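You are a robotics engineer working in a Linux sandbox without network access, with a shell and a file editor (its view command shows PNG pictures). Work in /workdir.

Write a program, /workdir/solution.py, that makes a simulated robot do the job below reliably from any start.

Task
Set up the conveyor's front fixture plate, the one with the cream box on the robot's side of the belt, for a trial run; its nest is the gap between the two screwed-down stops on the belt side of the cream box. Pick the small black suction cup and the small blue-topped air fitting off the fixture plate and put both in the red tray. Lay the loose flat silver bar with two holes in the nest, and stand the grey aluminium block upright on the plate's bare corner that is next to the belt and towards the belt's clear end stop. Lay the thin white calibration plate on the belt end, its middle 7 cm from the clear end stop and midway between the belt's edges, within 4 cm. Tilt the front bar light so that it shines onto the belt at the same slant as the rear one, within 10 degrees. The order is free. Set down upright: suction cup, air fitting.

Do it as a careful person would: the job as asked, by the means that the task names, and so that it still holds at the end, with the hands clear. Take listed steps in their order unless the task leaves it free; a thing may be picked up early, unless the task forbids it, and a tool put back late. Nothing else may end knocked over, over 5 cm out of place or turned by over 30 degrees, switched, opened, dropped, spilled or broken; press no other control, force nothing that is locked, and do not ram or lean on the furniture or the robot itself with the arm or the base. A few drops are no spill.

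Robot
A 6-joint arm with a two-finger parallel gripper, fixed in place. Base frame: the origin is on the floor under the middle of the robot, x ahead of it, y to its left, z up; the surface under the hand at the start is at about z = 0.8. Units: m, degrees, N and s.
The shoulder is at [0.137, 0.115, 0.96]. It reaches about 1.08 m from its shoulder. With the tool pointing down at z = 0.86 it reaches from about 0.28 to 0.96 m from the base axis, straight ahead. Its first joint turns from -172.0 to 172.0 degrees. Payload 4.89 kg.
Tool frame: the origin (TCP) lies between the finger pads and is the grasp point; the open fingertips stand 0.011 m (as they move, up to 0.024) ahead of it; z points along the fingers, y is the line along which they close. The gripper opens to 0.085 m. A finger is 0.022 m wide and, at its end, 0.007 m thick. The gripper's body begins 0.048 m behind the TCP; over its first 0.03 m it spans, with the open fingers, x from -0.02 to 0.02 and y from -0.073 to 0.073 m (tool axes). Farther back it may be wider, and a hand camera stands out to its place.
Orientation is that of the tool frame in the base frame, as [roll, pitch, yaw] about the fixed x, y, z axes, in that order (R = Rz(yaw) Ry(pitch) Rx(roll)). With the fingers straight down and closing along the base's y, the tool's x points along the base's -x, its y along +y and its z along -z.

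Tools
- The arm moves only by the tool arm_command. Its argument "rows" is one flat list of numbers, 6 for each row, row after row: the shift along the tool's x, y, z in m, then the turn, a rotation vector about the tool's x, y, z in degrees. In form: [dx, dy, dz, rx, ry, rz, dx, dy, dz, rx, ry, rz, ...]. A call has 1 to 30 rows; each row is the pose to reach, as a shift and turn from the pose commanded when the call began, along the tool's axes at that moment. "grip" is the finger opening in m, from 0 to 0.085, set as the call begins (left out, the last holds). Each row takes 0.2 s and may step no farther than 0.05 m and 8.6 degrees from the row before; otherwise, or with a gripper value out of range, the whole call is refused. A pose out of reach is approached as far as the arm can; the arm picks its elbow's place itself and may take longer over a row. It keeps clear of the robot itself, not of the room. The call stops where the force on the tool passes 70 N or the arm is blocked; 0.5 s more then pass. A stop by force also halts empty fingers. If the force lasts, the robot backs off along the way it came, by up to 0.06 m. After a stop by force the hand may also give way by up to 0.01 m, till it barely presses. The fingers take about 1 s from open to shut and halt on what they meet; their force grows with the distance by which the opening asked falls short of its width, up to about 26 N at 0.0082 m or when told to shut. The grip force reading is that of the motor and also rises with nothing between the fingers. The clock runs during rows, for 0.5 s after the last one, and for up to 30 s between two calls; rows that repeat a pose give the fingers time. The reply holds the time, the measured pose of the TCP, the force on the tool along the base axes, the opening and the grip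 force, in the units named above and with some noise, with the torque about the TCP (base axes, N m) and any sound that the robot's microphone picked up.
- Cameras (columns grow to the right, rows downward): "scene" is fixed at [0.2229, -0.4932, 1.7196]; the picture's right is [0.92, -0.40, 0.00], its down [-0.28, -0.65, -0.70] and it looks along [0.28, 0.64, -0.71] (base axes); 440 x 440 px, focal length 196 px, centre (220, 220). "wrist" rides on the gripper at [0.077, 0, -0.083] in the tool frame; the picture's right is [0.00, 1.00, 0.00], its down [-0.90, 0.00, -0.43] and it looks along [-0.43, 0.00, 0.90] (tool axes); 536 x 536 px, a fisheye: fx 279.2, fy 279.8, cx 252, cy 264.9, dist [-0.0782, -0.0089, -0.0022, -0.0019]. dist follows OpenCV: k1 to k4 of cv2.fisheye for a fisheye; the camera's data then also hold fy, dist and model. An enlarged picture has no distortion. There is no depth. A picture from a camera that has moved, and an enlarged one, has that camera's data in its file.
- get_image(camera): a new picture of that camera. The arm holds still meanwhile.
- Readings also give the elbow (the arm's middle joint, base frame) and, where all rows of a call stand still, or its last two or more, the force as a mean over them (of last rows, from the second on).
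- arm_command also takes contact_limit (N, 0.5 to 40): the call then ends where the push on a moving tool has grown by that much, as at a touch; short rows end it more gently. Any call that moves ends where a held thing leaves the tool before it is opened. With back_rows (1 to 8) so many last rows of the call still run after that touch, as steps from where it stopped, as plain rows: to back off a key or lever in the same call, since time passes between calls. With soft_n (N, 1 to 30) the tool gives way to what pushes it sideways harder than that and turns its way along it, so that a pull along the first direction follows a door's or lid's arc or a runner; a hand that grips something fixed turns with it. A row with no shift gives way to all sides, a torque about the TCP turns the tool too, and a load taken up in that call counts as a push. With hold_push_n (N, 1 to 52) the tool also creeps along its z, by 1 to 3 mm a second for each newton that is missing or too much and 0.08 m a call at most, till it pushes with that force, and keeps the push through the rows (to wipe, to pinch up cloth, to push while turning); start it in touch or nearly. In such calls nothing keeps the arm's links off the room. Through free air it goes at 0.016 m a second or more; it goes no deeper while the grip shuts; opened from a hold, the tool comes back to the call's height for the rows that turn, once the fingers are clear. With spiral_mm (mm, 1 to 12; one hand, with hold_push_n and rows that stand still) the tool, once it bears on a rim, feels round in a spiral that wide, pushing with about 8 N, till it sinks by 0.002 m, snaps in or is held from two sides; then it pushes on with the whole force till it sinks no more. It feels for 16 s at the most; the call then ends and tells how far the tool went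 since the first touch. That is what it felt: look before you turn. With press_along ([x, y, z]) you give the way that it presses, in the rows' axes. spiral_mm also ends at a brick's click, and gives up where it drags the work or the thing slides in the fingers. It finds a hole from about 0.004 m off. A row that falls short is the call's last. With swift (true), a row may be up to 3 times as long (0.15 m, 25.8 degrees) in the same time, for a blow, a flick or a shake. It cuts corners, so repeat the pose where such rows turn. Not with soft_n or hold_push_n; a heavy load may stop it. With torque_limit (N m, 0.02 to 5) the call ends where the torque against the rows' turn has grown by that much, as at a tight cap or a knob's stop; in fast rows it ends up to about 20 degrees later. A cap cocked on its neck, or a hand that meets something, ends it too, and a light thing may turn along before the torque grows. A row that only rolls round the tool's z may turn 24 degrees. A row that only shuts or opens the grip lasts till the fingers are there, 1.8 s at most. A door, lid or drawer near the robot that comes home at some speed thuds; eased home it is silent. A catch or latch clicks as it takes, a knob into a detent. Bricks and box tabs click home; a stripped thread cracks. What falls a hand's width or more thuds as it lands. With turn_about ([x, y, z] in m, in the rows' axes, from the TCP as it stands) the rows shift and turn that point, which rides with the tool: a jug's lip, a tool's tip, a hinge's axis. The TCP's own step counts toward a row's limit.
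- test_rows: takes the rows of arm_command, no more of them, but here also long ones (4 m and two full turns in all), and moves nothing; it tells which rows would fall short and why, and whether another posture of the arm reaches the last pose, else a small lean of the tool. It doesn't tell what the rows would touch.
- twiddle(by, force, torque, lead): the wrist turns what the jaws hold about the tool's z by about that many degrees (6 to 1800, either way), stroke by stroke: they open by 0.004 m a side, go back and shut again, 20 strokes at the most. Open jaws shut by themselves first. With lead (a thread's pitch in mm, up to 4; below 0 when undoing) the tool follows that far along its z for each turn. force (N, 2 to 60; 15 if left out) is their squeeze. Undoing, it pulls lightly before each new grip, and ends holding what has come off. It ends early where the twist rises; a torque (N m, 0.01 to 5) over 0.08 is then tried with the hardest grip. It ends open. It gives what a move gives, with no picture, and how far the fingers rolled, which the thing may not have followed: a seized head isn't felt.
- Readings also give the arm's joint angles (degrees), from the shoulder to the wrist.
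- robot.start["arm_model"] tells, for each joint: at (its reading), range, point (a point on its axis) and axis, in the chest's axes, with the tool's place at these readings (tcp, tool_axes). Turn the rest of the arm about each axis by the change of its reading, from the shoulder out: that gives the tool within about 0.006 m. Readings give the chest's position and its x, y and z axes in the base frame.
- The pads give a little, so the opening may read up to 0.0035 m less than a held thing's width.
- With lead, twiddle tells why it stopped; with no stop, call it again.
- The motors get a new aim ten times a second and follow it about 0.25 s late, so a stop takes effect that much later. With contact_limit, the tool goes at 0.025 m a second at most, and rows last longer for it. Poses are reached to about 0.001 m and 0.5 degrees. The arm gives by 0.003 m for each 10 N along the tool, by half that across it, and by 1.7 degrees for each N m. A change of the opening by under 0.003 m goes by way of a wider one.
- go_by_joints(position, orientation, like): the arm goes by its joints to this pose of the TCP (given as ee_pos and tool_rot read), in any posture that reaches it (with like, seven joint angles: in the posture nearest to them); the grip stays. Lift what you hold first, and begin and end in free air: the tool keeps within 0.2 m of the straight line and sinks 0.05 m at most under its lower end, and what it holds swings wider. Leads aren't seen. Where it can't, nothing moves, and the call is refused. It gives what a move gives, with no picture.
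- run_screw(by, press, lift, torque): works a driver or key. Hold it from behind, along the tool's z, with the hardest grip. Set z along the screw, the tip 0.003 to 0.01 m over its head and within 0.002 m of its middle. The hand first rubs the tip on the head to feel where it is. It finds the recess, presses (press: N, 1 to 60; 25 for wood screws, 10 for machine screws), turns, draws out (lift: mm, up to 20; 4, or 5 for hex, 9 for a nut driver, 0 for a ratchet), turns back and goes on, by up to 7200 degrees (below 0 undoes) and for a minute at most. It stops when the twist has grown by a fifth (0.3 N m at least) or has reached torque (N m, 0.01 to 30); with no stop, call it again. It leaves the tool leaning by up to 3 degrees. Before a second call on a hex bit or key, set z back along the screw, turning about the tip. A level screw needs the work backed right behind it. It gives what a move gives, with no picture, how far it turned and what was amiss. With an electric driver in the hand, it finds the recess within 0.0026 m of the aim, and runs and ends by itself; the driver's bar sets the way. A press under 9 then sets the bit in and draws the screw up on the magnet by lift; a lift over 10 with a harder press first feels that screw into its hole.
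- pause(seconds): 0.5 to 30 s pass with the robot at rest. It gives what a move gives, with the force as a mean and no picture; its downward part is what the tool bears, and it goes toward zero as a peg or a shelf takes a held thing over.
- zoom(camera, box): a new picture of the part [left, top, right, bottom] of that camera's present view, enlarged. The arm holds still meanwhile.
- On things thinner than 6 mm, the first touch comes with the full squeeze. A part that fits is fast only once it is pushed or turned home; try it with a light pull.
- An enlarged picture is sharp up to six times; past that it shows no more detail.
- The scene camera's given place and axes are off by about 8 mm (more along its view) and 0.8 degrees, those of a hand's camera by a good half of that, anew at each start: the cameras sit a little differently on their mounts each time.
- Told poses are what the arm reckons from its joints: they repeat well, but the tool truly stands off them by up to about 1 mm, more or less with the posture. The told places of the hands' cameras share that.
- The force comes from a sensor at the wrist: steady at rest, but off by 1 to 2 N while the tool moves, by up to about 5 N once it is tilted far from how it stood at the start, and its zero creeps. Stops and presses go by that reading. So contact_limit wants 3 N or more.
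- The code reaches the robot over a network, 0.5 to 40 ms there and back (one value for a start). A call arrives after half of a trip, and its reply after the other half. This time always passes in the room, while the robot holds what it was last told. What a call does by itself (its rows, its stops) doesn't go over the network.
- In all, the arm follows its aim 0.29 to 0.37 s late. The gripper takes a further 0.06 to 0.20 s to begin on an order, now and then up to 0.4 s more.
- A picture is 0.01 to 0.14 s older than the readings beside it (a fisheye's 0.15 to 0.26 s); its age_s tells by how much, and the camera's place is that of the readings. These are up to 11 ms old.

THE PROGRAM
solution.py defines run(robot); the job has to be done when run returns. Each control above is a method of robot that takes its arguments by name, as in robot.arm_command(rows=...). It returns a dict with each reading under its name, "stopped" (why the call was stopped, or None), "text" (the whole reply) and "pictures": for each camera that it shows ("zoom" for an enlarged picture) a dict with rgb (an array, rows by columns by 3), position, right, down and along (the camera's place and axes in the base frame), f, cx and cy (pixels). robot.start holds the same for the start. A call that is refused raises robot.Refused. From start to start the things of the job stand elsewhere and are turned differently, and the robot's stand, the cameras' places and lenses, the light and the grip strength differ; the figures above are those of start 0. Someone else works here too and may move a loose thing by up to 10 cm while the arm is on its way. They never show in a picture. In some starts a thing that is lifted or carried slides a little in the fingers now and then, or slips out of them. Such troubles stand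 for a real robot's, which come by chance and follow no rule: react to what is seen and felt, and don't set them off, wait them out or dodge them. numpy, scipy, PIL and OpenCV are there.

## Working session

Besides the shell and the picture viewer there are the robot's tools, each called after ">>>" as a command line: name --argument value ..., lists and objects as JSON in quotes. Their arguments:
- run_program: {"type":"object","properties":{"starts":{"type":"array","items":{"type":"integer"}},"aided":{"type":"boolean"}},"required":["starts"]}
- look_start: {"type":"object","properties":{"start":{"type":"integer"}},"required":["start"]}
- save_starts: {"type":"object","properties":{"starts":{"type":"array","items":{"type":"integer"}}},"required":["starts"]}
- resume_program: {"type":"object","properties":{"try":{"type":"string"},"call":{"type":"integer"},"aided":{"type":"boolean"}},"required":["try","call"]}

Start 0 reads:
time: 0.0
ee_pos: [0.3836, -0.0564, 1.3209]
tool_rot: [-180.0, 0.0, 180.0]
force: [0.0, 0.0, 0.0]
torque: [0.0, 0.0, 0.0]
opening: 0.0853
gripper_force: 0.0
joint angles: [-33.9, -18.8, 0.0, 78.0, 59.2, 90.0, -33.9]
elbow: [-0.0491, 0.0819, 1.362]
chest position: [0.0001, 0.0, 0.96]
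chest axes: [[1.0, -0.0002, 0.0], [0.0002, 1.0, 0.0], [0.0, 0.0, 1.0]]
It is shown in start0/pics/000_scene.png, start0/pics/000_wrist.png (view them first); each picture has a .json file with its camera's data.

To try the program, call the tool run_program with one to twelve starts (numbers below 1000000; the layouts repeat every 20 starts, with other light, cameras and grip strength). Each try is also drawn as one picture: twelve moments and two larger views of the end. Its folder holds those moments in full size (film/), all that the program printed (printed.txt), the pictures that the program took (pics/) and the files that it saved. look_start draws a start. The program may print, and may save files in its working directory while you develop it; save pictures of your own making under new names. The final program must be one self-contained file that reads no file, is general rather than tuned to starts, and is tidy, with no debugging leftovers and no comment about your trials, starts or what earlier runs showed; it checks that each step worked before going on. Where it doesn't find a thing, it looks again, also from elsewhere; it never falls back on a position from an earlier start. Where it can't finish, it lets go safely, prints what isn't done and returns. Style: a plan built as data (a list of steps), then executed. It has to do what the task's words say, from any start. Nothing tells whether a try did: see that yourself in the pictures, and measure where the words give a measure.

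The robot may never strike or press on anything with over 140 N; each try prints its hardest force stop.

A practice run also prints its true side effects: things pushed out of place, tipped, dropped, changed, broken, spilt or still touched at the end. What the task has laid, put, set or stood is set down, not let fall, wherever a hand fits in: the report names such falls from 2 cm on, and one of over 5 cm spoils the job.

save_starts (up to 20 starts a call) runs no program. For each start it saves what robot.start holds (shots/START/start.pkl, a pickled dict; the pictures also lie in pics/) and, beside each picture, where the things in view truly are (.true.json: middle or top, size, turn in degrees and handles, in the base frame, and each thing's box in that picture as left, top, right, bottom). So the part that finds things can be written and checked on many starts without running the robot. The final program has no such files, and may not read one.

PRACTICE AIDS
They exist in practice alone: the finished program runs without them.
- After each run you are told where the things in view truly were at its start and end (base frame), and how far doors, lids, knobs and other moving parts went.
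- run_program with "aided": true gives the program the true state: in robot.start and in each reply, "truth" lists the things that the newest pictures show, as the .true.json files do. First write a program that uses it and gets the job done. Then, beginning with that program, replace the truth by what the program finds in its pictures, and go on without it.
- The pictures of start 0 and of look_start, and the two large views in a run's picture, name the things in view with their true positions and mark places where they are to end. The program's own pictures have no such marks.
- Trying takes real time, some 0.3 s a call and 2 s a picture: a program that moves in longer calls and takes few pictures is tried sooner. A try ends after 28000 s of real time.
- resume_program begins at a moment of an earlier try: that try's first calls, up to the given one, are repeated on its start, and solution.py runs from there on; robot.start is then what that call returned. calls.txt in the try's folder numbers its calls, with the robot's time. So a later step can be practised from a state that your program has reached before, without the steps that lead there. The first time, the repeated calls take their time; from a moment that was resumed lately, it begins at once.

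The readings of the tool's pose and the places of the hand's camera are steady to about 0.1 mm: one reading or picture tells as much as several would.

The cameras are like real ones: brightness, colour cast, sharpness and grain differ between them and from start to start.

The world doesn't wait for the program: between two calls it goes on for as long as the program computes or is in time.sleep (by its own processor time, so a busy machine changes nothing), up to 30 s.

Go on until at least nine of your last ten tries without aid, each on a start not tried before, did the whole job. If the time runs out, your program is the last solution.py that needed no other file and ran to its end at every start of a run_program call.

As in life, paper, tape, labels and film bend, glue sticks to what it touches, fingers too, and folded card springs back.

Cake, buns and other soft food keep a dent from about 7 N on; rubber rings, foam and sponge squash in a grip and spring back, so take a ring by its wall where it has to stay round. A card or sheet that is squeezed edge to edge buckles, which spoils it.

```bash
cd /workdir && ls -laR . | head -50 && cat start0/pics/*.json; nproc; free -g; python3 -c "import cv2, scipy, numpy, sys; print(cv2.__version__, scipy.__version__, numpy.__version__, sys.version)"; pip list 2>/dev/null
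```

```text
.:
total 16
drwxr-xr-x  4 agent agent 4096 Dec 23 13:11 .
drwxr-xr-x 22 root  root  4096 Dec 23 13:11 ..
drwxr-xr-x  2 agent agent 4096 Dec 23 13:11 pics
drwxr-xr-x  3 agent agent 4096 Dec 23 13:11 start0

./pics:
total 8
drwxr-xr-x 2 agent agent 4096 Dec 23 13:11 .
drwxr-xr-x 4 agent agent 4096 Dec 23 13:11 ..

./start0:
total 12
drwxr-xr-x 3 agent agent 4096 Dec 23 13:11 .
drwxr-xr-x 4 agent agent 4096 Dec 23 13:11 ..
drwxr-xr-x 2 agent agent 4096 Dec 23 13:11 pics

./start0/pics:
total 756
drwxr-xr-x 2 agent agent   4096 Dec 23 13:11 .
drwxr-xr-x 3 agent agent   4096 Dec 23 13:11 ..
-rw-r--r-- 1 agent agent    199 Jan  1  1970 000_scene.json
-rw-r--r-- 1 agent agent 316927 Jan  1  1970 000_scene.png
-rw-r--r-- 1 agent agent    274 Jan  1  1970 000_wrist.json
-rw-r--r-- 1 agent agent 435364 Jan  1  1970 000_wrist.png
{"position": [0.2229, -0.4932, 1.7196], "right": [0.9179, -0.3969, 0.0], "down": [-0.2824, -0.6532, -0.7026], "along": [0.2788, 0.6449, -0.7116], "f": 196.5, "cx": 220.0, "cy": 220.0, "age_s": 0.097}{"position": [0.3067, -0.0572, 1.4036], "right": [0.0019, 1.0, -0.0001], "down": [0.903, -0.0017, 0.4297], "along": [0.4297, -0.001, -0.903], "f": 279.2, "cx": 252.0, "cy": 264.9, "fy": 279.8, "dist": [-0.0782, -0.0089, -0.0022, -0.0019], "model": "fisheye", "age_s": 0.216}2
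               total        used        free      shared  buff/cache   available
Mem:               3           0           3           0           0           3
Swap:              0           0           0
4.12.0 1.16.1 2.3.5 3.13.15 (main, Aug  5 2026, 12:25:43) [GCC 15.3.0]
```

View /workdir/start0/pics/000_scene.png

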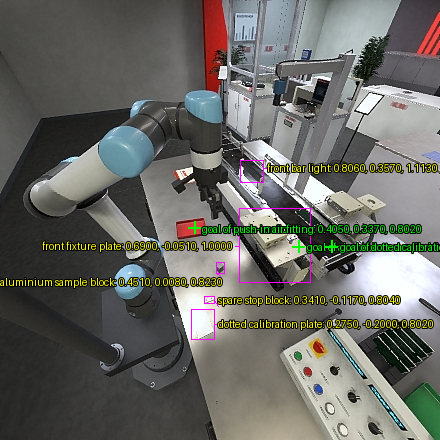

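View /workdir/start0/pics/000_wrist.png

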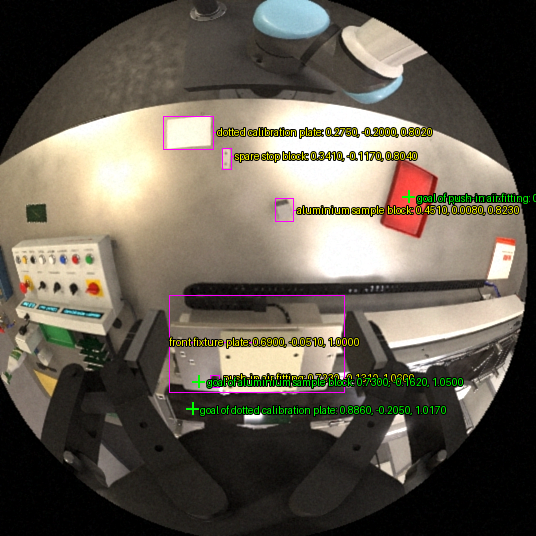

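>>> save_starts --starts '[0,1,2,3,4,5,6,7,8,9,10,11,12,13,14,15,16,17,18,19]'

```text
shots/0: start.pkl, pics/000_scene.true.json, pics/000_wrist.true.json
shots/1: start.pkl, pics/000_scene.true.json, pics/000_wrist.true.json
shots/2: start.pkl, pics/000_scene.true.json, pics/000_wrist.true.json
shots/3: start.pkl, pics/000_scene.true.json, pics/000_wrist.true.json
shots/4: start.pkl, pics/000_scene.true.json, pics/000_wrist.true.json
shots/5: start.pkl, pics/000_scene.true.json, pics/000_wrist.true.json
shots/6: start.pkl, pics/000_scene.true.json, pics/000_wrist.true.json
shots/7: start.pkl, pics/000_scene.true.json, pics/000_wrist.true.json
shots/8: start.pkl, pics/000_scene.true.json, pics/000_wrist.true.json
shots/9: start.pkl, pics/000_scene.true.json, pics/000_wrist.true.json
shots/10: start.pkl, pics/000_scene.true.json, pics/000_wrist.true.json
shots/11: start.pkl, pics/000_scene.true.json, pics/000_wrist.true.json
shots/12: start.pkl, pics/000_scene.true.json, pics/000_wrist.true.json
shots/13: start.pkl, pics/000_scene.true.json, pics/000_wrist.true.json
shots/14: start.pkl, pics/000_scene.true.json, pics/000_wrist.true.json
shots/15: start.pkl, pics/000_scene.true.json, pics/000_wrist.true.json
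shots/16: start.pkl, pics/000_scene.true.json, pics/000_wrist.true.json
shots/17: start.pkl, pics/000_scene.true.json, pics/000_wrist.true.json
shots/18: start.pkl, pics/000_scene.true.json, pics/000_wrist.true.json
shots/19: start.pkl, pics/000_scene.true.json, pics/000_wrist.true.json
```

>>> look_start --start 1

```text
time: 0.0
ee_pos: [0.3716, 0.112, 1.3326]
tool_rot: [180.0, 0.0, 179.8]
force: [0.0, 0.0, 0.0]
torque: [0.0, 0.0, 0.0]
opening: 0.0853
gripper_force: 0.1
joint angles: [-4.1, -17.6, 0.0, 75.2, 57.6, 90.0, -3.9]
elbow: [-0.0671, 0.0161, 1.3651]
chest position: [-0.0, -0.0002, 0.9601]
chest axes: [[1.0, -0.0002, 0.0], [0.0002, 1.0, 0.0], [0.0, 0.0, 1.0]]
pictures: runs/002_start1/pics/000_scene.png, runs/002_start1/pics/000_wrist.png
```

```bash
cd /workdir && ls -R shots/0 runs; cat shots/0/pics/000_scene.true.json; echo; cat shots/0/pics/000_wrist.true.json; python3 -c "
import pickle
d=pickle.load(open('shots/0/start.pkl','rb'))
for k,v in d.items():
    if k!='pictures': print(k,v)
for k,v in d['pictures'].items():
    print(k,{a:(b if a!='rgb' else b.shape) for a,b in v.items()})
"
```

```text
runs:
002_start1

runs/002_start1:
pics

runs/002_start1/pics:
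000_scene.json
000_scene.png
000_wrist.json
000_wrist.png

shots/0:
pics
start.pkl

shots/0/pics:
000_scene.json
000_scene.png
000_scene.true.json
000_wrist.json
000_wrist.png
000_wrist.true.json
{"time_s": 0.0, "things": [{"name": "reject tray", "top": [0.405, 0.337, 0.802], "size": [0.166, 0.116], "yaw": 168.0}, {"name": "push-in air fitting", "centre": [0.723, -0.131, 1.06], "size": [0.015, 0.015, 0.021], "yaw": 3.0, "tilt": 0, "foot_top_z": [1.05, 1.071]}, {"name": "aluminium sample block", "centre": [0.451, 0.008, 0.823], "size": [0.03, 0.03, 0.046], "yaw": 16.0, "tilt": 0, "foot_top_z": [0.8, 0.846], "box": [216, 262, 224, 273]}, {"name": "front fixture plate corner", "top": [0.73, -0.162, 1.05], "size": [0.064, 0.072], "yaw": -90.0}, {"name": "front bar light", "centre": [0.806, 0.357, 1.113], "handles": [[0.805, 0.357, 1.124]], "moves": "turns", "axis": [0.0, -1.0, 0.0], "pivot": [0.806, 0.357, 1.113], "now": 5.0, "shut_open": [0.0, 75.0], "box": [240, 160, 263, 182]}, {"name": "spare stop block", "centre": [0.341, -0.117, 0.804], "size": [0.019, 0.046, 0.008], "yaw": -93.0, "tilt": 0, "foot_top_z": [0.8, 0.808], "box": [204, 296, 214, 303]}, {"name": "dotted calibration plate", "centre": [0.275, -0.2, 0.802], "size": [0.1, 0.07, 0.004], "yaw": -90.0, "tilt": 0, "foot_top_z": [0.8, 0.804], "box": [191, 309, 214, 339]}, {"name": "belt end", "top": [0.886, -0.205, 1.017], "size": [0.122, 0.14], "yaw": -90.0}, {"name": "front fixture plate", "centre": [0.69, -0.051, 1.0], "moves": "slides", "axis": [0.0, 1.0, 0.0], "now": 0.0, "shut_open": [0.0, 0.932], "box": [239, 208, 310, 282]}]}
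{"time_s": 0.0, "things": [{"name": "reject tray", "top": [0.405, 0.337, 0.802], "size": [0.166, 0.116], "yaw": 168.0}, {"name": "push-in air fitting", "centre": [0.723, -0.131, 1.06], "size": [0.015, 0.015, 0.021], "yaw": 3.0, "tilt": 0, "foot_top_z": [1.05, 1.071], "box": [210, 375, 219, 387]}, {"name": "aluminium sample block", "centre": [0.451, 0.008, 0.823], "size": [0.03, 0.03, 0.046], "yaw": 16.0, "tilt": 0, "foot_top_z": [0.8, 0.846], "box": [275, 198, 293, 221]}, {"name": "front fixture plate corner", "top": [0.73, -0.162, 1.05], "size": [0.064, 0.072], "yaw": -90.0}, {"name": "front bar light", "centre": [0.806, 0.357, 1.113], "handles": [[0.805, 0.357, 1.124]], "moves": "turns", "axis": [0.0, -1.0, 0.0], "pivot": [0.806, 0.357, 1.113], "now": 5.0, "shut_open": [0.0, 75.0]}, {"name": "spare stop block", "centre": [0.341, -0.117, 0.804], "size": [0.019, 0.046, 0.008], "yaw": -93.0, "tilt": 0, "foot_top_z": [0.8, 0.808], "box": [222, 148, 231, 169]}, {"name": "dotted calibration plate", "centre": [0.275, -0.2, 0.802], "size": [0.1, 0.07, 0.004], "yaw": -90.0, "tilt": 0, "foot_top_z": [0.8, 0.804], "box": [163, 116, 213, 149]}, {"name": "belt end", "top": [0.886, -0.205, 1.017], "size": [0.122, 0.14], "yaw": -90.0}, {"name": "front fixture plate", "centre": [0.69, -0.051, 1.0], "moves": "slides", "axis": [0.0, 1.0, 0.0], "now": 0.0, "shut_open": [0.0, 0.932], "box": [169, 295, 344, 392]}]}stopped None
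text time: 0.0
ee_pos: [0.3836, -0.0564, 1.3209]
tool_rot: [-180.0, 0.0, 180.0]
force: [0.0, 0.0, 0.0]
torque: [0.0, 0.0, 0.0]
opening: 0.0853
gripper_force: 0.0
joint angles: [-33.9, -18.8, 0.0, 78.0, 59.2, 90.0, -33.9]
elbow: [-0.0491, 0.0819, 1.362]
chest position: [0.0001, 0.0, 0.96]
chest axes: [[1.0, -0.0002, 0.0], [0.0002, 1.0, 0.0], [0.0, 0.0, 1.0]]
time 0.0
ee_pos [0.3836, -0.0564, 1.3209]
tool_rot [-180.0, 0.0, 180.0]
force [0.0, 0.0, 0.0]
torque [0.0, 0.0, 0.0]
opening 0.0853
gripper_force 0.0
joint angles [-33.9, -18.8, 0.0, 78.0, 59.2, 90.0, -33.9]
elbow [-0.0491, 0.0819, 1.362]
chest position [0.0001, 0.0, 0.96]
chest axes [[1.0, -0.0002, 0.0], [0.0002, 1.0, 0.0], [0.0, 0.0, 1.0]]
arm_model {'at': [-33.92, -18.75, 0.0, 77.97, 59.21, 90.0, -33.89], 'range': [[-170.0, 170.0], [-95.0, 112.0], [0.0, 0.0], [2.0, 164.0], [-66.0, 273.0], [-170.0, 170.0], [-175.0, 175.0]], 'point': [[0.06, 0.0, 0.0], [0.137, 0.1145, 0.0], [0.137, 0.1145, 0.0], [-0.0495, 0.0821, 0.4024], [0.23, -0.1059, 0.603], [0.3009, -0.0005, 0.603], [0.3838, -0.0563, 0.503]], 'axis': [[0.0, 0.0, 1.0], [0.5581, 0.8298, 0.0], [0.0, 0.0, 0.0], [0.5581, 0.8298, 0.0], [-0.5581, -0.8298, 0.0], [-0.8298, 0.5581, 0.0001], [0.0, 0.0001, -1.0]], 'slides': [False, False, False, False, False, False, False], 'tcp': [0.3838, -0.0563, 0.361], 'tool_axes': [[-1.0, 0.0006, 0.0], [0.0006, 1.0, 0.0001], [0.0, 0.0001, -1.0]]}
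scene {'position': array([ 0.2229, -0.4932,  1.7196]), 'right': array([ 0.9179, -0.3969,  0.    ]), 'down': array([-0.2824, -0.6532, -0.7026]), 'along': array([ 0.2788,  0.6449, -0.7116]), 'f': 196.5, 'cx': 220.0, 'cy': 220.0, 'age_s': 0.097, 'rgb': (440, 440, 3)}
wrist {'position': array([ 0.3067, -0.0572,  1.4036]), 'right': array([ 1.9e-03,  1.0e+00, -1.0e-04]), 'down': array([ 0.903 , -0.0017,  0.4297]), 'along': array([ 0.4297, -0.001 , -0.903 ]), 'f': 279.2, 'cx': 252.0, 'cy': 264.9, 'fy': 279.8, 'dist': array([-0.0782, -0.0089, -0.0022, -0.0019]), 'model': 'fisheye', 'age_s': 0.216, 'rgb': (536, 536, 3)}
```

View /workdir/runs/002_start1/pics/000_scene.png

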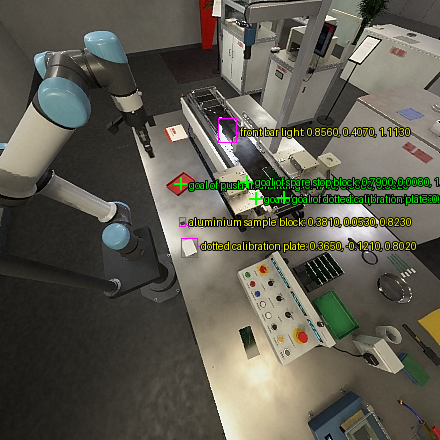

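View /workdir/runs/002_start1/pics/000_wrist.png

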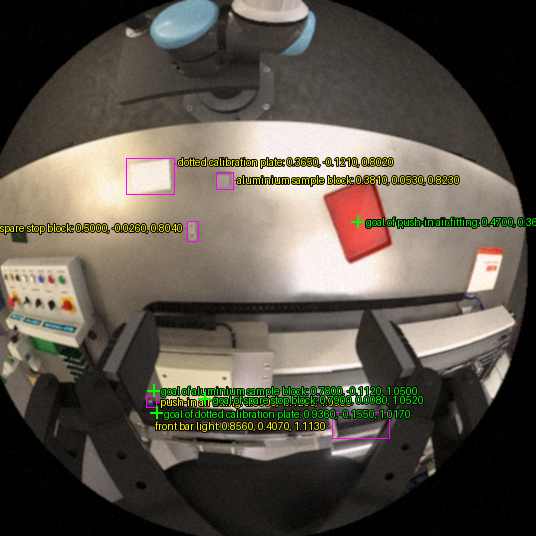

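```bash
cd /workdir && cat > /tmp/tab.py <<'E'
import json,pickle,collections
D=collections.defaultdict(dict)
for s in range(20):
    for c in ('scene','wrist'):
        for t in json.load(open(f'shots/{s}/pics/000_{c}.true.json'))['things']:
            t=dict(t); t.pop('box',None); n=t.pop('name')
            D[n][s]=t
for n in D:
    print('==',n)
    for s in D[n]: print(s,' '.join(f'{v}' for k,v in D[n][s].items()))
for s in range(20):
    d=pickle.load(open(f'shots/{s}/start.pkl','rb'))
    p=d['pictures']
    print(s,d['ee_pos'],d['tool_rot'],d['chest position'],p['scene']['position'],p['scene']['along'],p['scene']['f'],p['scene']['rgb'].shape,p['wrist']['f'],p['wrist']['rgb'].shape,p['wrist']['position']-d['ee_pos'])
E
python3 /tmp/tab.py
```

```text
== reject tray
0 [0.405, 0.337, 0.802] [0.166, 0.116] 168.0
1 [0.47, 0.368, 0.802] [0.166, 0.116] -155.0
2 [0.395, 0.219, 0.802] [0.166, 0.116] -37.0
3 [0.437, 0.216, 0.802] [0.166, 0.116] -175.0
4 [0.294, 0.126, 0.802] [0.166, 0.116] -178.0
5 [0.27, 0.188, 0.802] [0.166, 0.116] 115.0
6 [0.284, 0.328, 0.802] [0.166, 0.116] -163.0
7 [0.345, 0.215, 0.802] [0.166, 0.116] 113.0
8 [0.311, 0.39, 0.802] [0.166, 0.116] -90.0
9 [0.436, 0.254, 0.802] [0.166, 0.116] 85.0
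10 [0.404, 0.375, 0.802] [0.166, 0.116] -49.0
11 [0.369, 0.313, 0.802] [0.166, 0.116] 81.0
12 [0.343, 0.21, 0.802] [0.166, 0.116] -148.0
13 [0.291, 0.244, 0.802] [0.166, 0.116] -46.0
14 [0.332, 0.097, 0.802] [0.166, 0.116] -11.0
15 [0.4, 0.126, 0.802] [0.166, 0.116] -14.0
16 [0.28, 0.283, 0.802] [0.166, 0.116] 31.0
17 [0.305, 0.352, 0.802] [0.166, 0.116] -82.0
18 [0.351, 0.189, 0.802] [0.166, 0.116] 107.0
19 [0.385, 0.403, 0.802] [0.166, 0.116] 66.0
== push-in air fitting
0 [0.723, -0.131, 1.06] [0.015, 0.015, 0.021] 3.0 0 [1.05, 1.071]
1 [0.809, -0.12, 1.06] [0.015, 0.015, 0.021] -93.0 0 [1.05, 1.071]
5 [0.706, -0.245, 1.06] [0.015, 0.015, 0.021] 154.0 0 [1.05, 1.071]
6 [0.709, -0.132, 1.06] [0.015, 0.015, 0.021] 128.0 0 [1.05, 1.071]
9 [0.687, -0.13, 1.06] [0.015, 0.015, 0.021] 61.0 0 [1.05, 1.071]
12 [0.722, -0.142, 1.06] [0.015, 0.015, 0.021] 55.0 0 [1.05, 1.071]
14 [0.762, -0.288, 1.06] [0.015, 0.015, 0.021] 101.0 0 [1.05, 1.071]
15 [0.7, -0.153, 1.06] [0.015, 0.015, 0.021] 34.0 0 [1.05, 1.071]
16 [0.722, -0.23, 1.06] [0.015, 0.015, 0.021] 144.0 0 [1.05, 1.071]
18 [0.758, -0.132, 1.06] [0.015, 0.015, 0.021] -151.0 0 [1.05, 1.071]
== aluminium sample block
0 [0.451, 0.008, 0.823] [0.03, 0.03, 0.046] 16.0 0 [0.8, 0.846]
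1 [0.381, 0.053, 0.823] [0.03, 0.03, 0.046] 178.0 0 [0.8, 0.846]
2 [0.299, -0.079, 0.823] [0.03, 0.03, 0.046] -15.0 0 [0.8, 0.846]
3 [0.43, 0.047, 0.823] [0.03, 0.03, 0.046] -87.0 0 [0.8, 0.846]
4 [0.401, -0.036, 0.823] [0.03, 0.03, 0.046] 84.0 0 [0.8, 0.846]
5 [0.392, -0.064, 0.823] [0.03, 0.03, 0.046] 67.0 0 [0.8, 0.846]
6 [0.431, 0.005, 0.823] [0.03, 0.03, 0.046] -111.0 0 [0.8, 0.846]
7 [0.41, -0.005, 0.823] [0.03, 0.03, 0.046] 155.0 0 [0.8, 0.846]
8 [0.34, 0.065, 0.823] [0.03, 0.03, 0.046] -10.0 0 [0.8, 0.846]
9 [0.423, 0.065, 0.823] [0.03, 0.03, 0.046] 112.0 0 [0.8, 0.846]
10 [0.436, -0.044, 0.823] [0.03, 0.03, 0.046] -76.0 0 [0.8, 0.846]
11 [0.338, -0.073, 0.823] [0.03, 0.03, 0.046] -143.0 0 [0.8, 0.846]
12 [0.341, 0.019, 0.823] [0.03, 0.03, 0.046] -168.0 0 [0.8, 0.846]
13 [0.462, -0.082, 0.823] [0.03, 0.03, 0.046] 178.0 0 [0.8, 0.846]
14 [0.376, -0.047, 0.823] [0.03, 0.03, 0.046] -6.0 0 [0.8, 0.846]
15 [0.387, -0.028, 0.823] [0.03, 0.03, 0.046] 22.0 0 [0.8, 0.846]
16 [0.376, 0.078, 0.823] [0.03, 0.03, 0.046] -161.0 0 [0.8, 0.846]
17 [0.356, -0.003, 0.823] [0.03, 0.03, 0.046] 104.0 0 [0.8, 0.846]
18 [0.444, 0.009, 0.823] [0.03, 0.03, 0.046] -8.0 0 [0.8, 0.846]
19 [0.44, 0.068, 0.823] [0.03, 0.03, 0.046] -41.0 0 [0.8, 0.846]
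== front fixture plate corner
0 [0.73, -0.162, 1.05] [0.064, 0.072] -90.0
1 [0.78, -0.112, 1.05] [0.064, 0.072] -90.0
2 [0.73, -0.212, 1.05] [0.064, 0.072] -90.0
3 [0.73, -0.162, 1.05] [0.064, 0.072] -90.0
4 [0.73, -0.212, 1.05] [0.064, 0.072] -90.0
5 [0.73, -0.262, 1.05] [0.064, 0.072] -90.0
6 [0.73, -0.162, 1.05] [0.064, 0.072] -90.0
7 [0.73, -0.212, 1.05] [0.064, 0.072] -90.0
8 [0.78, -0.112, 1.05] [0.064, 0.072] -90.0
9 [0.73, -0.162, 1.05] [0.064, 0.072] -90.0
10 [0.73, -0.212, 1.05] [0.064, 0.072] -90.0
11 [0.73, -0.212, 1.05] [0.064, 0.072] -90.0
12 [0.73, -0.162, 1.05] [0.064, 0.072] -90.0
13 [0.73, -0.212, 1.05] [0.064, 0.072] -90.0
14 [0.73, -0.262, 1.05] [0.064, 0.072] -90.0
15 [0.73, -0.162, 1.05] [0.064, 0.072] -90.0
16 [0.73, -0.212, 1.05] [0.064, 0.072] -90.0
17 [0.73, -0.162, 1.05] [0.064, 0.072] -90.0
18 [0.73, -0.162, 1.05] [0.064, 0.072] -90.0
19 [0.73, -0.162, 1.05] [0.064, 0.072] -90.0
== front bar light
0 [0.806, 0.357, 1.113] [[0.805, 0.357, 1.124]] turns [0.0, -1.0, 0.0] [0.806, 0.357, 1.113] 5.0 [0.0, 75.0]
1 [0.856, 0.407, 1.113] [[0.855, 0.407, 1.124]] turns [0.0, -1.0, 0.0] [0.856, 0.407, 1.113] 5.0 [0.0, 75.0]
2 [0.806, 0.307, 1.113] [[0.805, 0.307, 1.124]] turns [0.0, -1.0, 0.0] [0.806, 0.307, 1.113] 5.0 [0.0, 75.0]
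3 [0.806, 0.357, 1.113] [[0.805, 0.357, 1.124]] turns [0.0, -1.0, 0.0] [0.806, 0.357, 1.113] 5.0 [0.0, 75.0]
4 [0.806, 0.307, 1.113] [[0.805, 0.307, 1.124]] turns [0.0, -1.0, 0.0] [0.806, 0.307, 1.113] 5.0 [0.0, 75.0]
5 [0.806, 0.257, 1.113] [[0.805, 0.257, 1.124]] turns [0.0, -1.0, 0.0] [0.806, 0.257, 1.113] 5.0 [0.0, 75.0]
6 [0.806, 0.357, 1.113] [[0.805, 0.357, 1.124]] turns [0.0, -1.0, 0.0] [0.806, 0.357, 1.113] 5.0 [0.0, 75.0]
7 [0.806, 0.307, 1.113] [[0.805, 0.307, 1.124]] turns [0.0, -1.0, 0.0] [0.806, 0.307, 1.113] 5.0 [0.0, 75.0]
8 [0.856, 0.407, 1.113] [[0.855, 0.407, 1.124]] turns [0.0, -1.0, 0.0] [0.856, 0.407, 1.113] 5.0 [0.0, 75.0]
9 [0.806, 0.357, 1.113] [[0.805, 0.357, 1.124]] turns [0.0, -1.0, 0.0] [0.806, 0.357, 1.113] 5.0 [0.0, 75.0]
10 [0.806, 0.307, 1.113] [[0.805, 0.307, 1.124]] turns [0.0, -1.0, 0.0] [0.806, 0.307, 1.113] 5.0 [0.0, 75.0]
11 [0.806, 0.307, 1.113] [[0.805, 0.307, 1.124]] turns [0.0, -1.0, 0.0] [0.806, 0.307, 1.113] 5.0 [0.0, 75.0]
12 [0.806, 0.357, 1.113] [[0.805, 0.357, 1.124]] turns [0.0, -1.0, 0.0] [0.806, 0.357, 1.113] 5.0 [0.0, 75.0]
13 [0.806, 0.307, 1.113] [[0.805, 0.307, 1.124]] turns [0.0, -1.0, 0.0] [0.806, 0.307, 1.113] 5.0 [0.0, 75.0]
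14 [0.806, 0.257, 1.113] [[0.805, 0.257, 1.124]] turns [0.0, -1.0, 0.0] [0.806, 0.257, 1.113] 5.0 [0.0, 75.0]
15 [0.806, 0.357, 1.113] [[0.805, 0.357, 1.124]] turns [0.0, -1.0, 0.0] [0.806, 0.357, 1.113] 5.0 [0.0, 75.0]
16 [0.806, 0.307, 1.113] [[0.805, 0.307, 1.124]] turns [0.0, -1.0, 0.0] [0.806, 0.307, 1.113] 5.0 [0.0, 75.0]
17 [0.806, 0.357, 1.113] [[0.805, 0.357, 1.124]] turns [0.0, -1.0, 0.0] [0.806, 0.357, 1.113] 5.0 [0.0, 75.0]
18 [0.806, 0.357, 1.113] [[0.805, 0.357, 1.124]] turns [0.0, -1.0, 0.0] [0.806, 0.357, 1.113] 5.0 [0.0, 75.0]
19 [0.806, 0.357, 1.113] [[0.805, 0.357, 1.124]] turns [0.0, -1.0, 0.0] [0.806, 0.357, 1.113] 5.0 [0.0, 75.0]
== spare stop block
0 [0.341, -0.117, 0.804] [0.019, 0.046, 0.008] -93.0 0 [0.8, 0.808]
1 [0.5, -0.026, 0.804] [0.019, 0.046, 0.008] -90.0 0 [0.8, 0.808]
2 [0.365, -0.128, 0.804] [0.019, 0.046, 0.008] 18.0 0 [0.8, 0.808]
3 [0.407, -0.082, 0.804] [0.019, 0.046, 0.008] -20.0 0 [0.8, 0.808]
4 [0.428, -0.197, 0.804] [0.019, 0.046, 0.008] 128.0 0 [0.8, 0.808]
5 [0.371, -0.167, 0.804] [0.019, 0.046, 0.008] -67.0 0 [0.8, 0.808]
6 [0.308, -0.123, 0.804] [0.019, 0.046, 0.008] 92.0 0 [0.8, 0.808]
7 [0.374, -0.144, 0.804] [0.019, 0.046, 0.008] 5.0 0 [0.8, 0.808]
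8 [0.494, -0.052, 0.804] [0.019, 0.046, 0.008] 54.0 0 [0.8, 0.808]
9 [0.393, -0.128, 0.804] [0.019, 0.046, 0.008] 53.0 0 [0.8, 0.808]
10 [0.444, -0.159, 0.804] [0.019, 0.046, 0.008] -179.0 0 [0.8, 0.808]
11 [0.407, -0.218, 0.804] [0.019, 0.046, 0.008] -158.0 0 [0.8, 0.808]
12 [0.371, -0.135, 0.804] [0.019, 0.046, 0.008] 33.0 0 [0.8, 0.808]
13 [0.447, -0.199, 0.804] [0.019, 0.046, 0.008] -64.0 0 [0.8, 0.808]
14 [0.361, -0.185, 0.804] [0.019, 0.046, 0.008] 93.0 0 [0.8, 0.808]
15 [0.356, -0.139, 0.804] [0.019, 0.046, 0.008] -72.0 0 [0.8, 0.808]
16 [0.378, -0.131, 0.804] [0.019, 0.046, 0.008] 170.0 0 [0.8, 0.808]
17 [0.427, -0.177, 0.804] [0.019, 0.046, 0.008] 95.0 0 [0.8, 0.808]
18 [0.426, -0.124, 0.804] [0.019, 0.046, 0.008] -171.0 0 [0.8, 0.808]
19 [0.434, -0.148, 0.804] [0.019, 0.046, 0.008] 1.0 0 [0.8, 0.808]
== dotted calibration plate
0 [0.275, -0.2, 0.802] [0.1, 0.07, 0.004] -90.0 0 [0.8, 0.804]
1 [0.365, -0.121, 0.802] [0.1, 0.07, 0.004] -89.0 0 [0.8, 0.804]
2 [0.275, -0.25, 0.802] [0.1, 0.07, 0.004] -90.0 0 [0.8, 0.804]
3 [0.275, -0.2, 0.802] [0.1, 0.07, 0.004] -90.0 0 [0.8, 0.804]
4 [0.306, -0.234, 0.802] [0.1, 0.07, 0.004] 0.0 0 [0.8, 0.804]
5 [0.288, -0.249, 0.802] [0.1, 0.07, 0.004] -91.0 0 [0.8, 0.804]
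6 [0.275, -0.2, 0.802] [0.1, 0.07, 0.004] -90.0 0 [0.8, 0.804]
7 [0.337, -0.256, 0.802] [0.1, 0.07, 0.004] -179.0 0 [0.8, 0.804]
8 [0.325, -0.15, 0.802] [0.1, 0.07, 0.004] -90.0 0 [0.8, 0.804]
9 [0.275, -0.2, 0.802] [0.1, 0.07, 0.004] -90.0 0 [0.8, 0.804]
10 [0.359, -0.232, 0.802] [0.1, 0.07, 0.004] -180.0 0 [0.8, 0.804]
11 [0.275, -0.25, 0.802] [0.1, 0.07, 0.004] -90.0 0 [0.8, 0.804]
12 [0.274, -0.182, 0.802] [0.1, 0.07, 0.004] 91.0 0 [0.8, 0.804]
13 [0.275, -0.25, 0.802] [0.1, 0.07, 0.004] -90.0 0 [0.8, 0.804]
14 [0.275, -0.3, 0.802] [0.1, 0.07, 0.004] -90.0 0 [0.8, 0.804]
15 [0.275, -0.2, 0.802] [0.1, 0.07, 0.004] -90.0 0 [0.8, 0.804]
16 [0.275, -0.25, 0.802] [0.1, 0.07, 0.004] -90.0 0 [0.8, 0.804]
17 [0.275, -0.2, 0.802] [0.1, 0.07, 0.004] -90.0 0 [0.8, 0.804]
18 [0.275, -0.2, 0.802] [0.1, 0.07, 0.004] -90.0 0 [0.8, 0.804]
19 [0.275, -0.2, 0.802] [0.1, 0.07, 0.004] -90.0 0 [0.8, 0.804]
== belt end
0 [0.886, -0.205, 1.017] [0.122, 0.14] -90.0
1 [0.936, -0.155, 1.017] [0.122, 0.14] -90.0
2 [0.886, -0.255, 1.017] [0.122, 0.14] -90.0
3 [0.886, -0.205, 1.017] [0.122, 0.14] -90.0
4 [0.886, -0.255, 1.017] [0.122, 0.14] -90.0
5 [0.886, -0.305, 1.017] [0.122, 0.14] -90.0
6 [0.886, -0.205, 1.017] [0.122, 0.14] -90.0
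7 [0.886, -0.255, 1.017] [0.122, 0.14] -90.0
8 [0.936, -0.155, 1.017] [0.122, 0.14] -90.0
9 [0.886, -0.205, 1.017] [0.122, 0.14] -90.0
10 [0.886, -0.255, 1.017] [0.122, 0.14] -90.0
11 [0.886, -0.255, 1.017] [0.122, 0.14] -90.0
12 [0.886, -0.205, 1.017] [0.122, 0.14] -90.0
13 [0.886, -0.255, 1.017] [0.122, 0.14] -90.0
14 [0.886, -0.305, 1.017] [0.122, 0.14] -90.0
15 [0.886, -0.205, 1.017] [0.122, 0.14] -90.0
16 [0.886, -0.255, 1.017] [0.122, 0.14] -90.0
17 [0.886, -0.205, 1.017] [0.122, 0.14] -90.0
18 [0.886, -0.205, 1.017] [0.122, 0.14] -90.0
19 [0.886, -0.205, 1.017] [0.122, 0.14] -90.0
== front fixture plate
0 [0.69, -0.051, 1.0] slides [0.0, 1.0, 0.0] 0.0 [0.0, 0.932]
2 [0.69, -0.101, 1.0] slides [0.0, 1.0, 0.0] 0.0 [0.0, 0.932]
4 [0.69, -0.101, 1.0] slides [0.0, 1.0, 0.0] 0.0 [0.0, 0.932]
6 [0.69, -0.051, 1.0] slides [0.0, 1.0, 0.0] 0.0 [0.0, 0.932]
7 [0.69, -0.101, 1.0] slides [0.0, 1.0, 0.0] 0.0 [0.0, 0.932]
16 [0.69, -0.1, 1.0] slides [0.0, 1.0, 0.0] 0.0 [0.0, 0.932]
== front fixture nest
1 [0.79, 0.008, 1.052] [0.123, 0.068] -90.0
2 [0.74, -0.092, 1.052] [0.123, 0.068] -90.0
3 [0.74, -0.042, 1.052] [0.123, 0.068] -90.0
4 [0.74, -0.092, 1.052] [0.123, 0.068] -90.0
5 [0.74, -0.142, 1.052] [0.123, 0.068] -90.0
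6 [0.74, -0.042, 1.052] [0.123, 0.068] -90.0
8 [0.79, 0.008, 1.052] [0.123, 0.068] -90.0
9 [0.74, -0.042, 1.052] [0.123, 0.068] -90.0
12 [0.74, -0.042, 1.052] [0.123, 0.068] -90.0
13 [0.74, -0.092, 1.052] [0.123, 0.068] -90.0
15 [0.74, -0.042, 1.052] [0.123, 0.068] -90.0
16 [0.74, -0.092, 1.052] [0.123, 0.068] -90.0
17 [0.74, -0.042, 1.052] [0.123, 0.068] -90.0
18 [0.74, -0.042, 1.052] [0.123, 0.068] -90.0
19 [0.74, -0.042, 1.052] [0.123, 0.068] -90.0
== spare suction cup
7 [0.761, -0.123, 1.062] [0.021, 0.02, 0.024] -71.0 0 [1.05, 1.074]
0 [0.3836, -0.0564, 1.3209] [-180.0, 0.0, 180.0] [0.0001, 0.0, 0.96] [ 0.2229 -0.4932  1.7196] [ 0.2788  0.6449 -0.7116] 196.5 (440, 440, 3) 279.2 (536, 536, 3) [-0.0769 -0.0008  0.0827]
1 [0.3716, 0.112, 1.3326] [180.0, 0.0, 179.8] [-0.0, -0.0002, 0.9601] [ 0.4021 -0.4954  1.7508] [ 0.1939  0.4311 -0.8812] 164.4 (440, 440, 3) 279.2 (536, 536, 3) [-0.0771 -0.0006  0.0828]
2 [0.4303, 0.121, 1.2838] [-180.0, 0.0, -180.0] [-0.0, 0.0001, 0.96] [ 0.2223 -0.4947  1.7513] [ 0.218   0.5046 -0.8353] 167.2 (440, 440, 3) 279.2 (536, 536, 3) [-0.0768  0.0008  0.0828]
3 [0.3368, 0.1928, 1.3406] [179.8, 0.2, 179.8] [0.0001, -0.0002, 0.9602] [ 0.4028 -0.6423  1.5936] [ 0.2678  0.7422 -0.6144] 186.5 (440, 440, 3) 279.2 (536, 536, 3) [-0.0772  0.0005  0.0824]
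4 [0.4669, 0.0301, 1.2843] [-179.9, 0.0, 179.9] [0.0, 0.0002, 0.9602] [ 0.4033 -0.4942  1.5919] [ 0.3147  0.556  -0.7693] 189.4 (440, 440, 3) 279.2 (536, 536, 3) [-0.0766  0.0008  0.0825]
5 [0.3557, 0.154, 1.3305] [180.0, 0.0, 180.0] [0.0001, 0.0, 0.9601] [ 0.4025 -0.4944  1.7515] [ 0.2388  0.5411 -0.8063] 194.6 (440, 440, 3) 279.2 (536, 536, 3) [-0.0762 -0.0008  0.0806]
6 [0.4713, -0.0526, 1.284] [179.9, 0.0, 179.9] [0.0, 0.0001, 0.96] [ 0.402  -0.6428  1.5926] [ 0.1926  0.6809 -0.7066] 209.7 (440, 440, 3) 279.2 (536, 536, 3) [-0.0762 -0.0007  0.0827]
7 [0.4708, 0.0544, 1.2836] [-179.9, 0.1, 180.0] [-0.0001, -0.0002, 0.96] [ 0.2243 -0.6458  1.7514] [ 0.4103  0.3978 -0.8206] 206.0 (440, 440, 3) 279.2 (536, 536, 3) [-0.0768  0.0008  0.0826]
8 [0.3703, 0.1159, 1.3685] [180.0, 0.1, 179.9] [-0.0001, 0.0, 0.96] [ 0.4021 -0.4933  1.7523] [ 0.1985  0.6446 -0.7383] 209.6 (440, 440, 3) 279.2 (536, 536, 3) [-0.0764 -0.0004  0.0826]
9 [0.3859, -0.0398, 1.3355] [-179.9, 0.0, 179.9] [0.0, 0.0, 0.96] [ 0.4019 -0.4946  1.7512] [ 0.1885  0.5097 -0.8394] 210.1 (440, 440, 3) 279.2 (536, 536, 3) [-0.0762 -0.0003  0.0828]
10 [0.3181, 0.223, 1.3418] [-179.9, -0.1, -180.0] [-0.0001, -0.0001, 0.9599] [ 0.2237 -0.4945  1.7519] [ 0.3495  0.5312 -0.7718] 175.2 (440, 440, 3) 279.2 (536, 536, 3) [-0.0772  0.0009  0.0824]
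11 [0.3162, 0.225, 1.3356] [-180.0, 0.0, -180.0] [0.0001, 0.0, 0.96] [ 0.2228 -0.643   1.7527] [ 0.2684  0.664  -0.6979] 185.6 (440, 440, 3) 279.2 (536, 536, 3) [-0.0768  0.0007  0.0829]
12 [0.351, -0.1655, 1.3701] [180.0, 0.0, 180.0] [0.0001, 0.0, 0.9602] [ 0.4004 -0.6422  1.72  ] [ 0.0384  0.7436 -0.6675] 174.4 (440, 440, 3) 279.2 (536, 536, 3) [-7.61e-02 -1.00e-04  8.26e-02]
13 [0.3543, 0.1579, 1.3711] [179.8, -0.1, 179.9] [-0.0001, 0.0001, 0.9601] [ 0.2249 -0.4947  1.7525] [ 0.4701  0.508  -0.7218] 177.4 (440, 440, 3) 279.2 (536, 536, 3) [-0.0761 -0.0007  0.0827]
14 [0.3895, 0.2166, 1.2838] [180.0, 0.0, 180.0] [-0.0, 0.0, 0.9599] [ 0.2236 -0.4945  1.7519] [ 0.3385  0.5261 -0.7802] 191.7 (440, 440, 3) 279.2 (536, 536, 3) [-0.076  -0.0007  0.0827]
15 [0.3077, -0.2363, 1.3342] [179.9, 0.0, 180.0] [0.0, 0.0001, 0.9602] [0.4029 0.4939 1.752 ] [ 0.275  -0.5836 -0.764 ] 191.4 (440, 440, 3) 279.2 (536, 536, 3) [-0.0762 -0.0003  0.0826]
16 [0.3545, -0.1577, 1.2837] [-180.0, 0.0, 180.0] [0.0, 0.0, 0.9599] [0.4036 0.495  1.7515] [ 0.3373 -0.4767 -0.8118] 170.5 (440, 440, 3) 279.2 (536, 536, 3) [-0.0772 -0.0009  0.0827]
17 [0.3341, 0.1973, 1.2847] [-179.9, 0.2, -179.8] [-0.0001, 0.0002, 0.9602] [ 0.4029 -0.6429  1.7199] [ 0.2825  0.6738 -0.6827] 209.8 (440, 440, 3) 279.2 (536, 536, 3) [-0.0772 -0.001   0.0828]
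18 [0.3208, -0.2178, 1.3685] [179.9, -0.1, -180.0] [0.0, 0.0001, 0.96] [ 0.4037 -0.6429  1.7532] [ 0.3491  0.6758 -0.6492] 174.0 (440, 440, 3) 279.2 (536, 536, 3) [-0.0771 -0.0008  0.0827]
19 [0.3792, 0.0831, 1.3511] [180.0, 0.0, 180.0] [-0.0001, 0.0001, 0.96] [ 0.2255 -0.6451  1.7525] [ 0.5253  0.4611 -0.7152] 180.6 (440, 440, 3) 279.2 (536, 536, 3) [-0.0765 -0.0008  0.0828]
```

```bash
cd /workdir && mkdir -p v && cat > /tmp/up.py <<'E'
import cv2,sys,numpy as np
ims=[]
for s,box in ((4,(130,60,350,280)),(15,(110,110,330,330)),(9,(130,60,350,280)),(7,(60,60,280,280))):
    im=cv2.imread(f'shots/{s}/pics/000_scene.png')
    ims.append(cv2.resize(im[box[1]:box[3],box[0]:box[2]],None,fx=3,fy=3,interpolation=cv2.INTER_CUBIC))
cv2.imwrite('v/a.png',np.vstack([np.hstack(ims[:2]),np.hstack(ims[2:])]))
E
python3 /tmp/up.py
```

```text
(no output)
```

View /workdir/v/a.png

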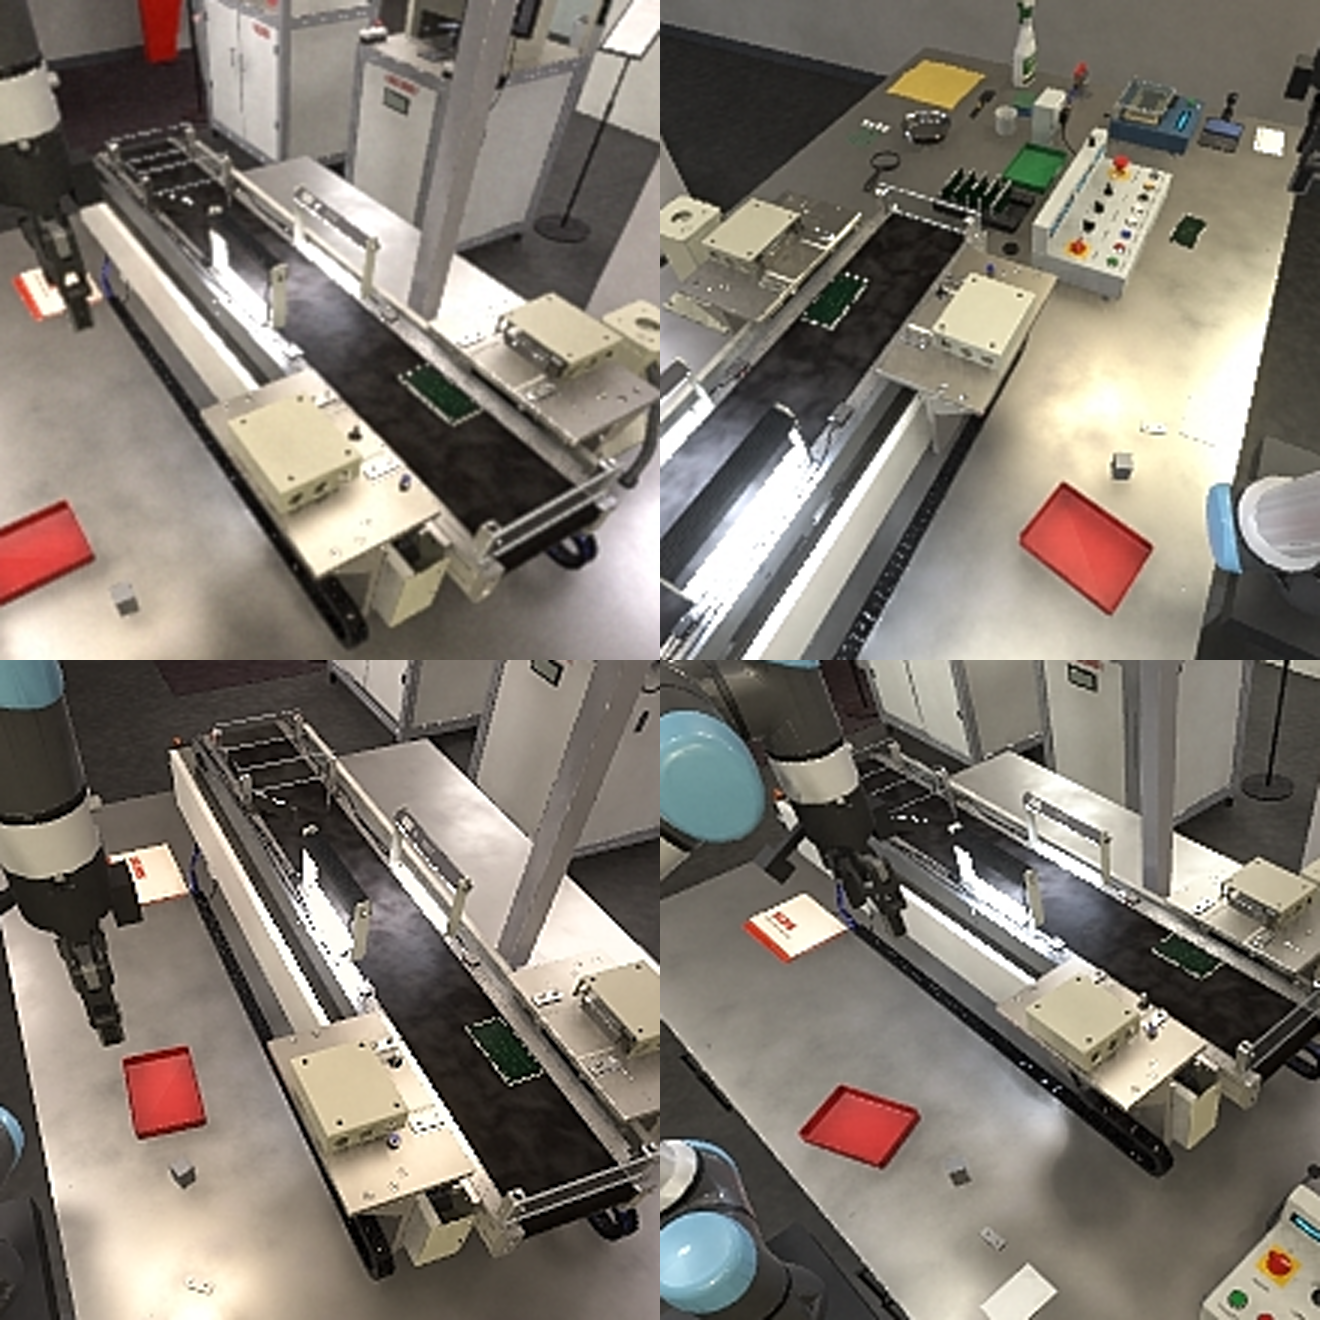

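```bash
cd /workdir && mkdir -p dev && cat > dev/base.py <<'E'
import numpy as np, cv2, pickle
from scipy.spatial.transform import Rotation as Rot

def down(yaw=0.0, lean=0.0):
    """fingers down; yaw about base z; lean>0 tips the fingers away from the camera side"""
    return Rot.from_euler('z', yaw, degrees=True).as_matrix() @ Rot.from_euler('y', -lean, degrees=True).as_matrix() @ np.diag([-1., 1, -1])

class Arm:
    def __init__(s, robot):
        s.r = robot; s.n = 0; s.take(robot.start)
    def take(s, rep):
        s.last = rep
        s.p = np.array(rep['ee_pos']); s.R = Rot.from_euler('xyz', rep['tool_rot'], degrees=True).as_matrix()
        return rep
    def move(s, p, R=None, step=0.04, turn=7.5, **kw):
        R = s.R if R is None else R
        while True:
            d = s.R.T @ (np.array(p) - s.p); w = Rot.from_matrix(s.R.T @ R).as_rotvec(degrees=True)
            n = max(1, int(np.ceil(max(np.linalg.norm(d) / step, np.linalg.norm(w) / turn))))
            rows = [np.r_[d, w] * (i + 1) / n for i in range(min(n, 30))]
            rep = s.take(s.r.arm_command(rows=[float(x) for x in np.ravel(rows)], **kw))
            if n <= 30 or rep['stopped']:
                if rep['stopped']: print('STOPPED', rep['stopped'])
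                return rep
    def save(s, name, rep):
        pickle.dump(rep, open(f'{name}.pkl', 'wb')); return rep
    def pic(s, name, cam='wrist'):
        return s.save(name, s.r.get_image(camera=cam))
    def zoom(s, name, box, cam='wrist'):
        return s.save(name, s.r.zoom(camera=cam, box=[int(b) for b in box]))
E
cat dev/base.py > solution.py; cat >> solution.py <<'E'
def run(robot):
    a = Arm(robot)
    print([m for m in dir(robot) if not m.startswith('_')])
    a.zoom('s1', [220,40,380,200], 'scene')
    a.zoom('s2', [225,130,305,210], 'scene')
    r=a.zoom('s3', [235,195,325,285], 'scene')
    print(r['text'])
    r=a.move([0.66,-0.05,1.27], down(0,-10))
    print(r['text']); print(r.keys(), r['pictures'].keys())
    r=a.pic('w1'); print(r['text'])
    r=a.zoom('z1', [120,130,390,400]); print(r['text'])
    r=a.move([0.80,-0.08,1.22], down(0,-20)); print(r['text'])
    a.pic('w2')
    a.zoom('z2', [100,60,400,360])
    r=a.move([0.85,-0.2,1.22], down(0,-10)); print(r['text'])
    a.pic('w3')
    a.zoom('z3', [100,60,400,360])
    r=a.move([0.80,0.1,1.22], down(70,35)); print(r['text'])
    a.pic('w4')
    a.zoom('z4', [100,100,400,400])
    a.pic('s4','scene')
E
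```

```text
(no output)
```

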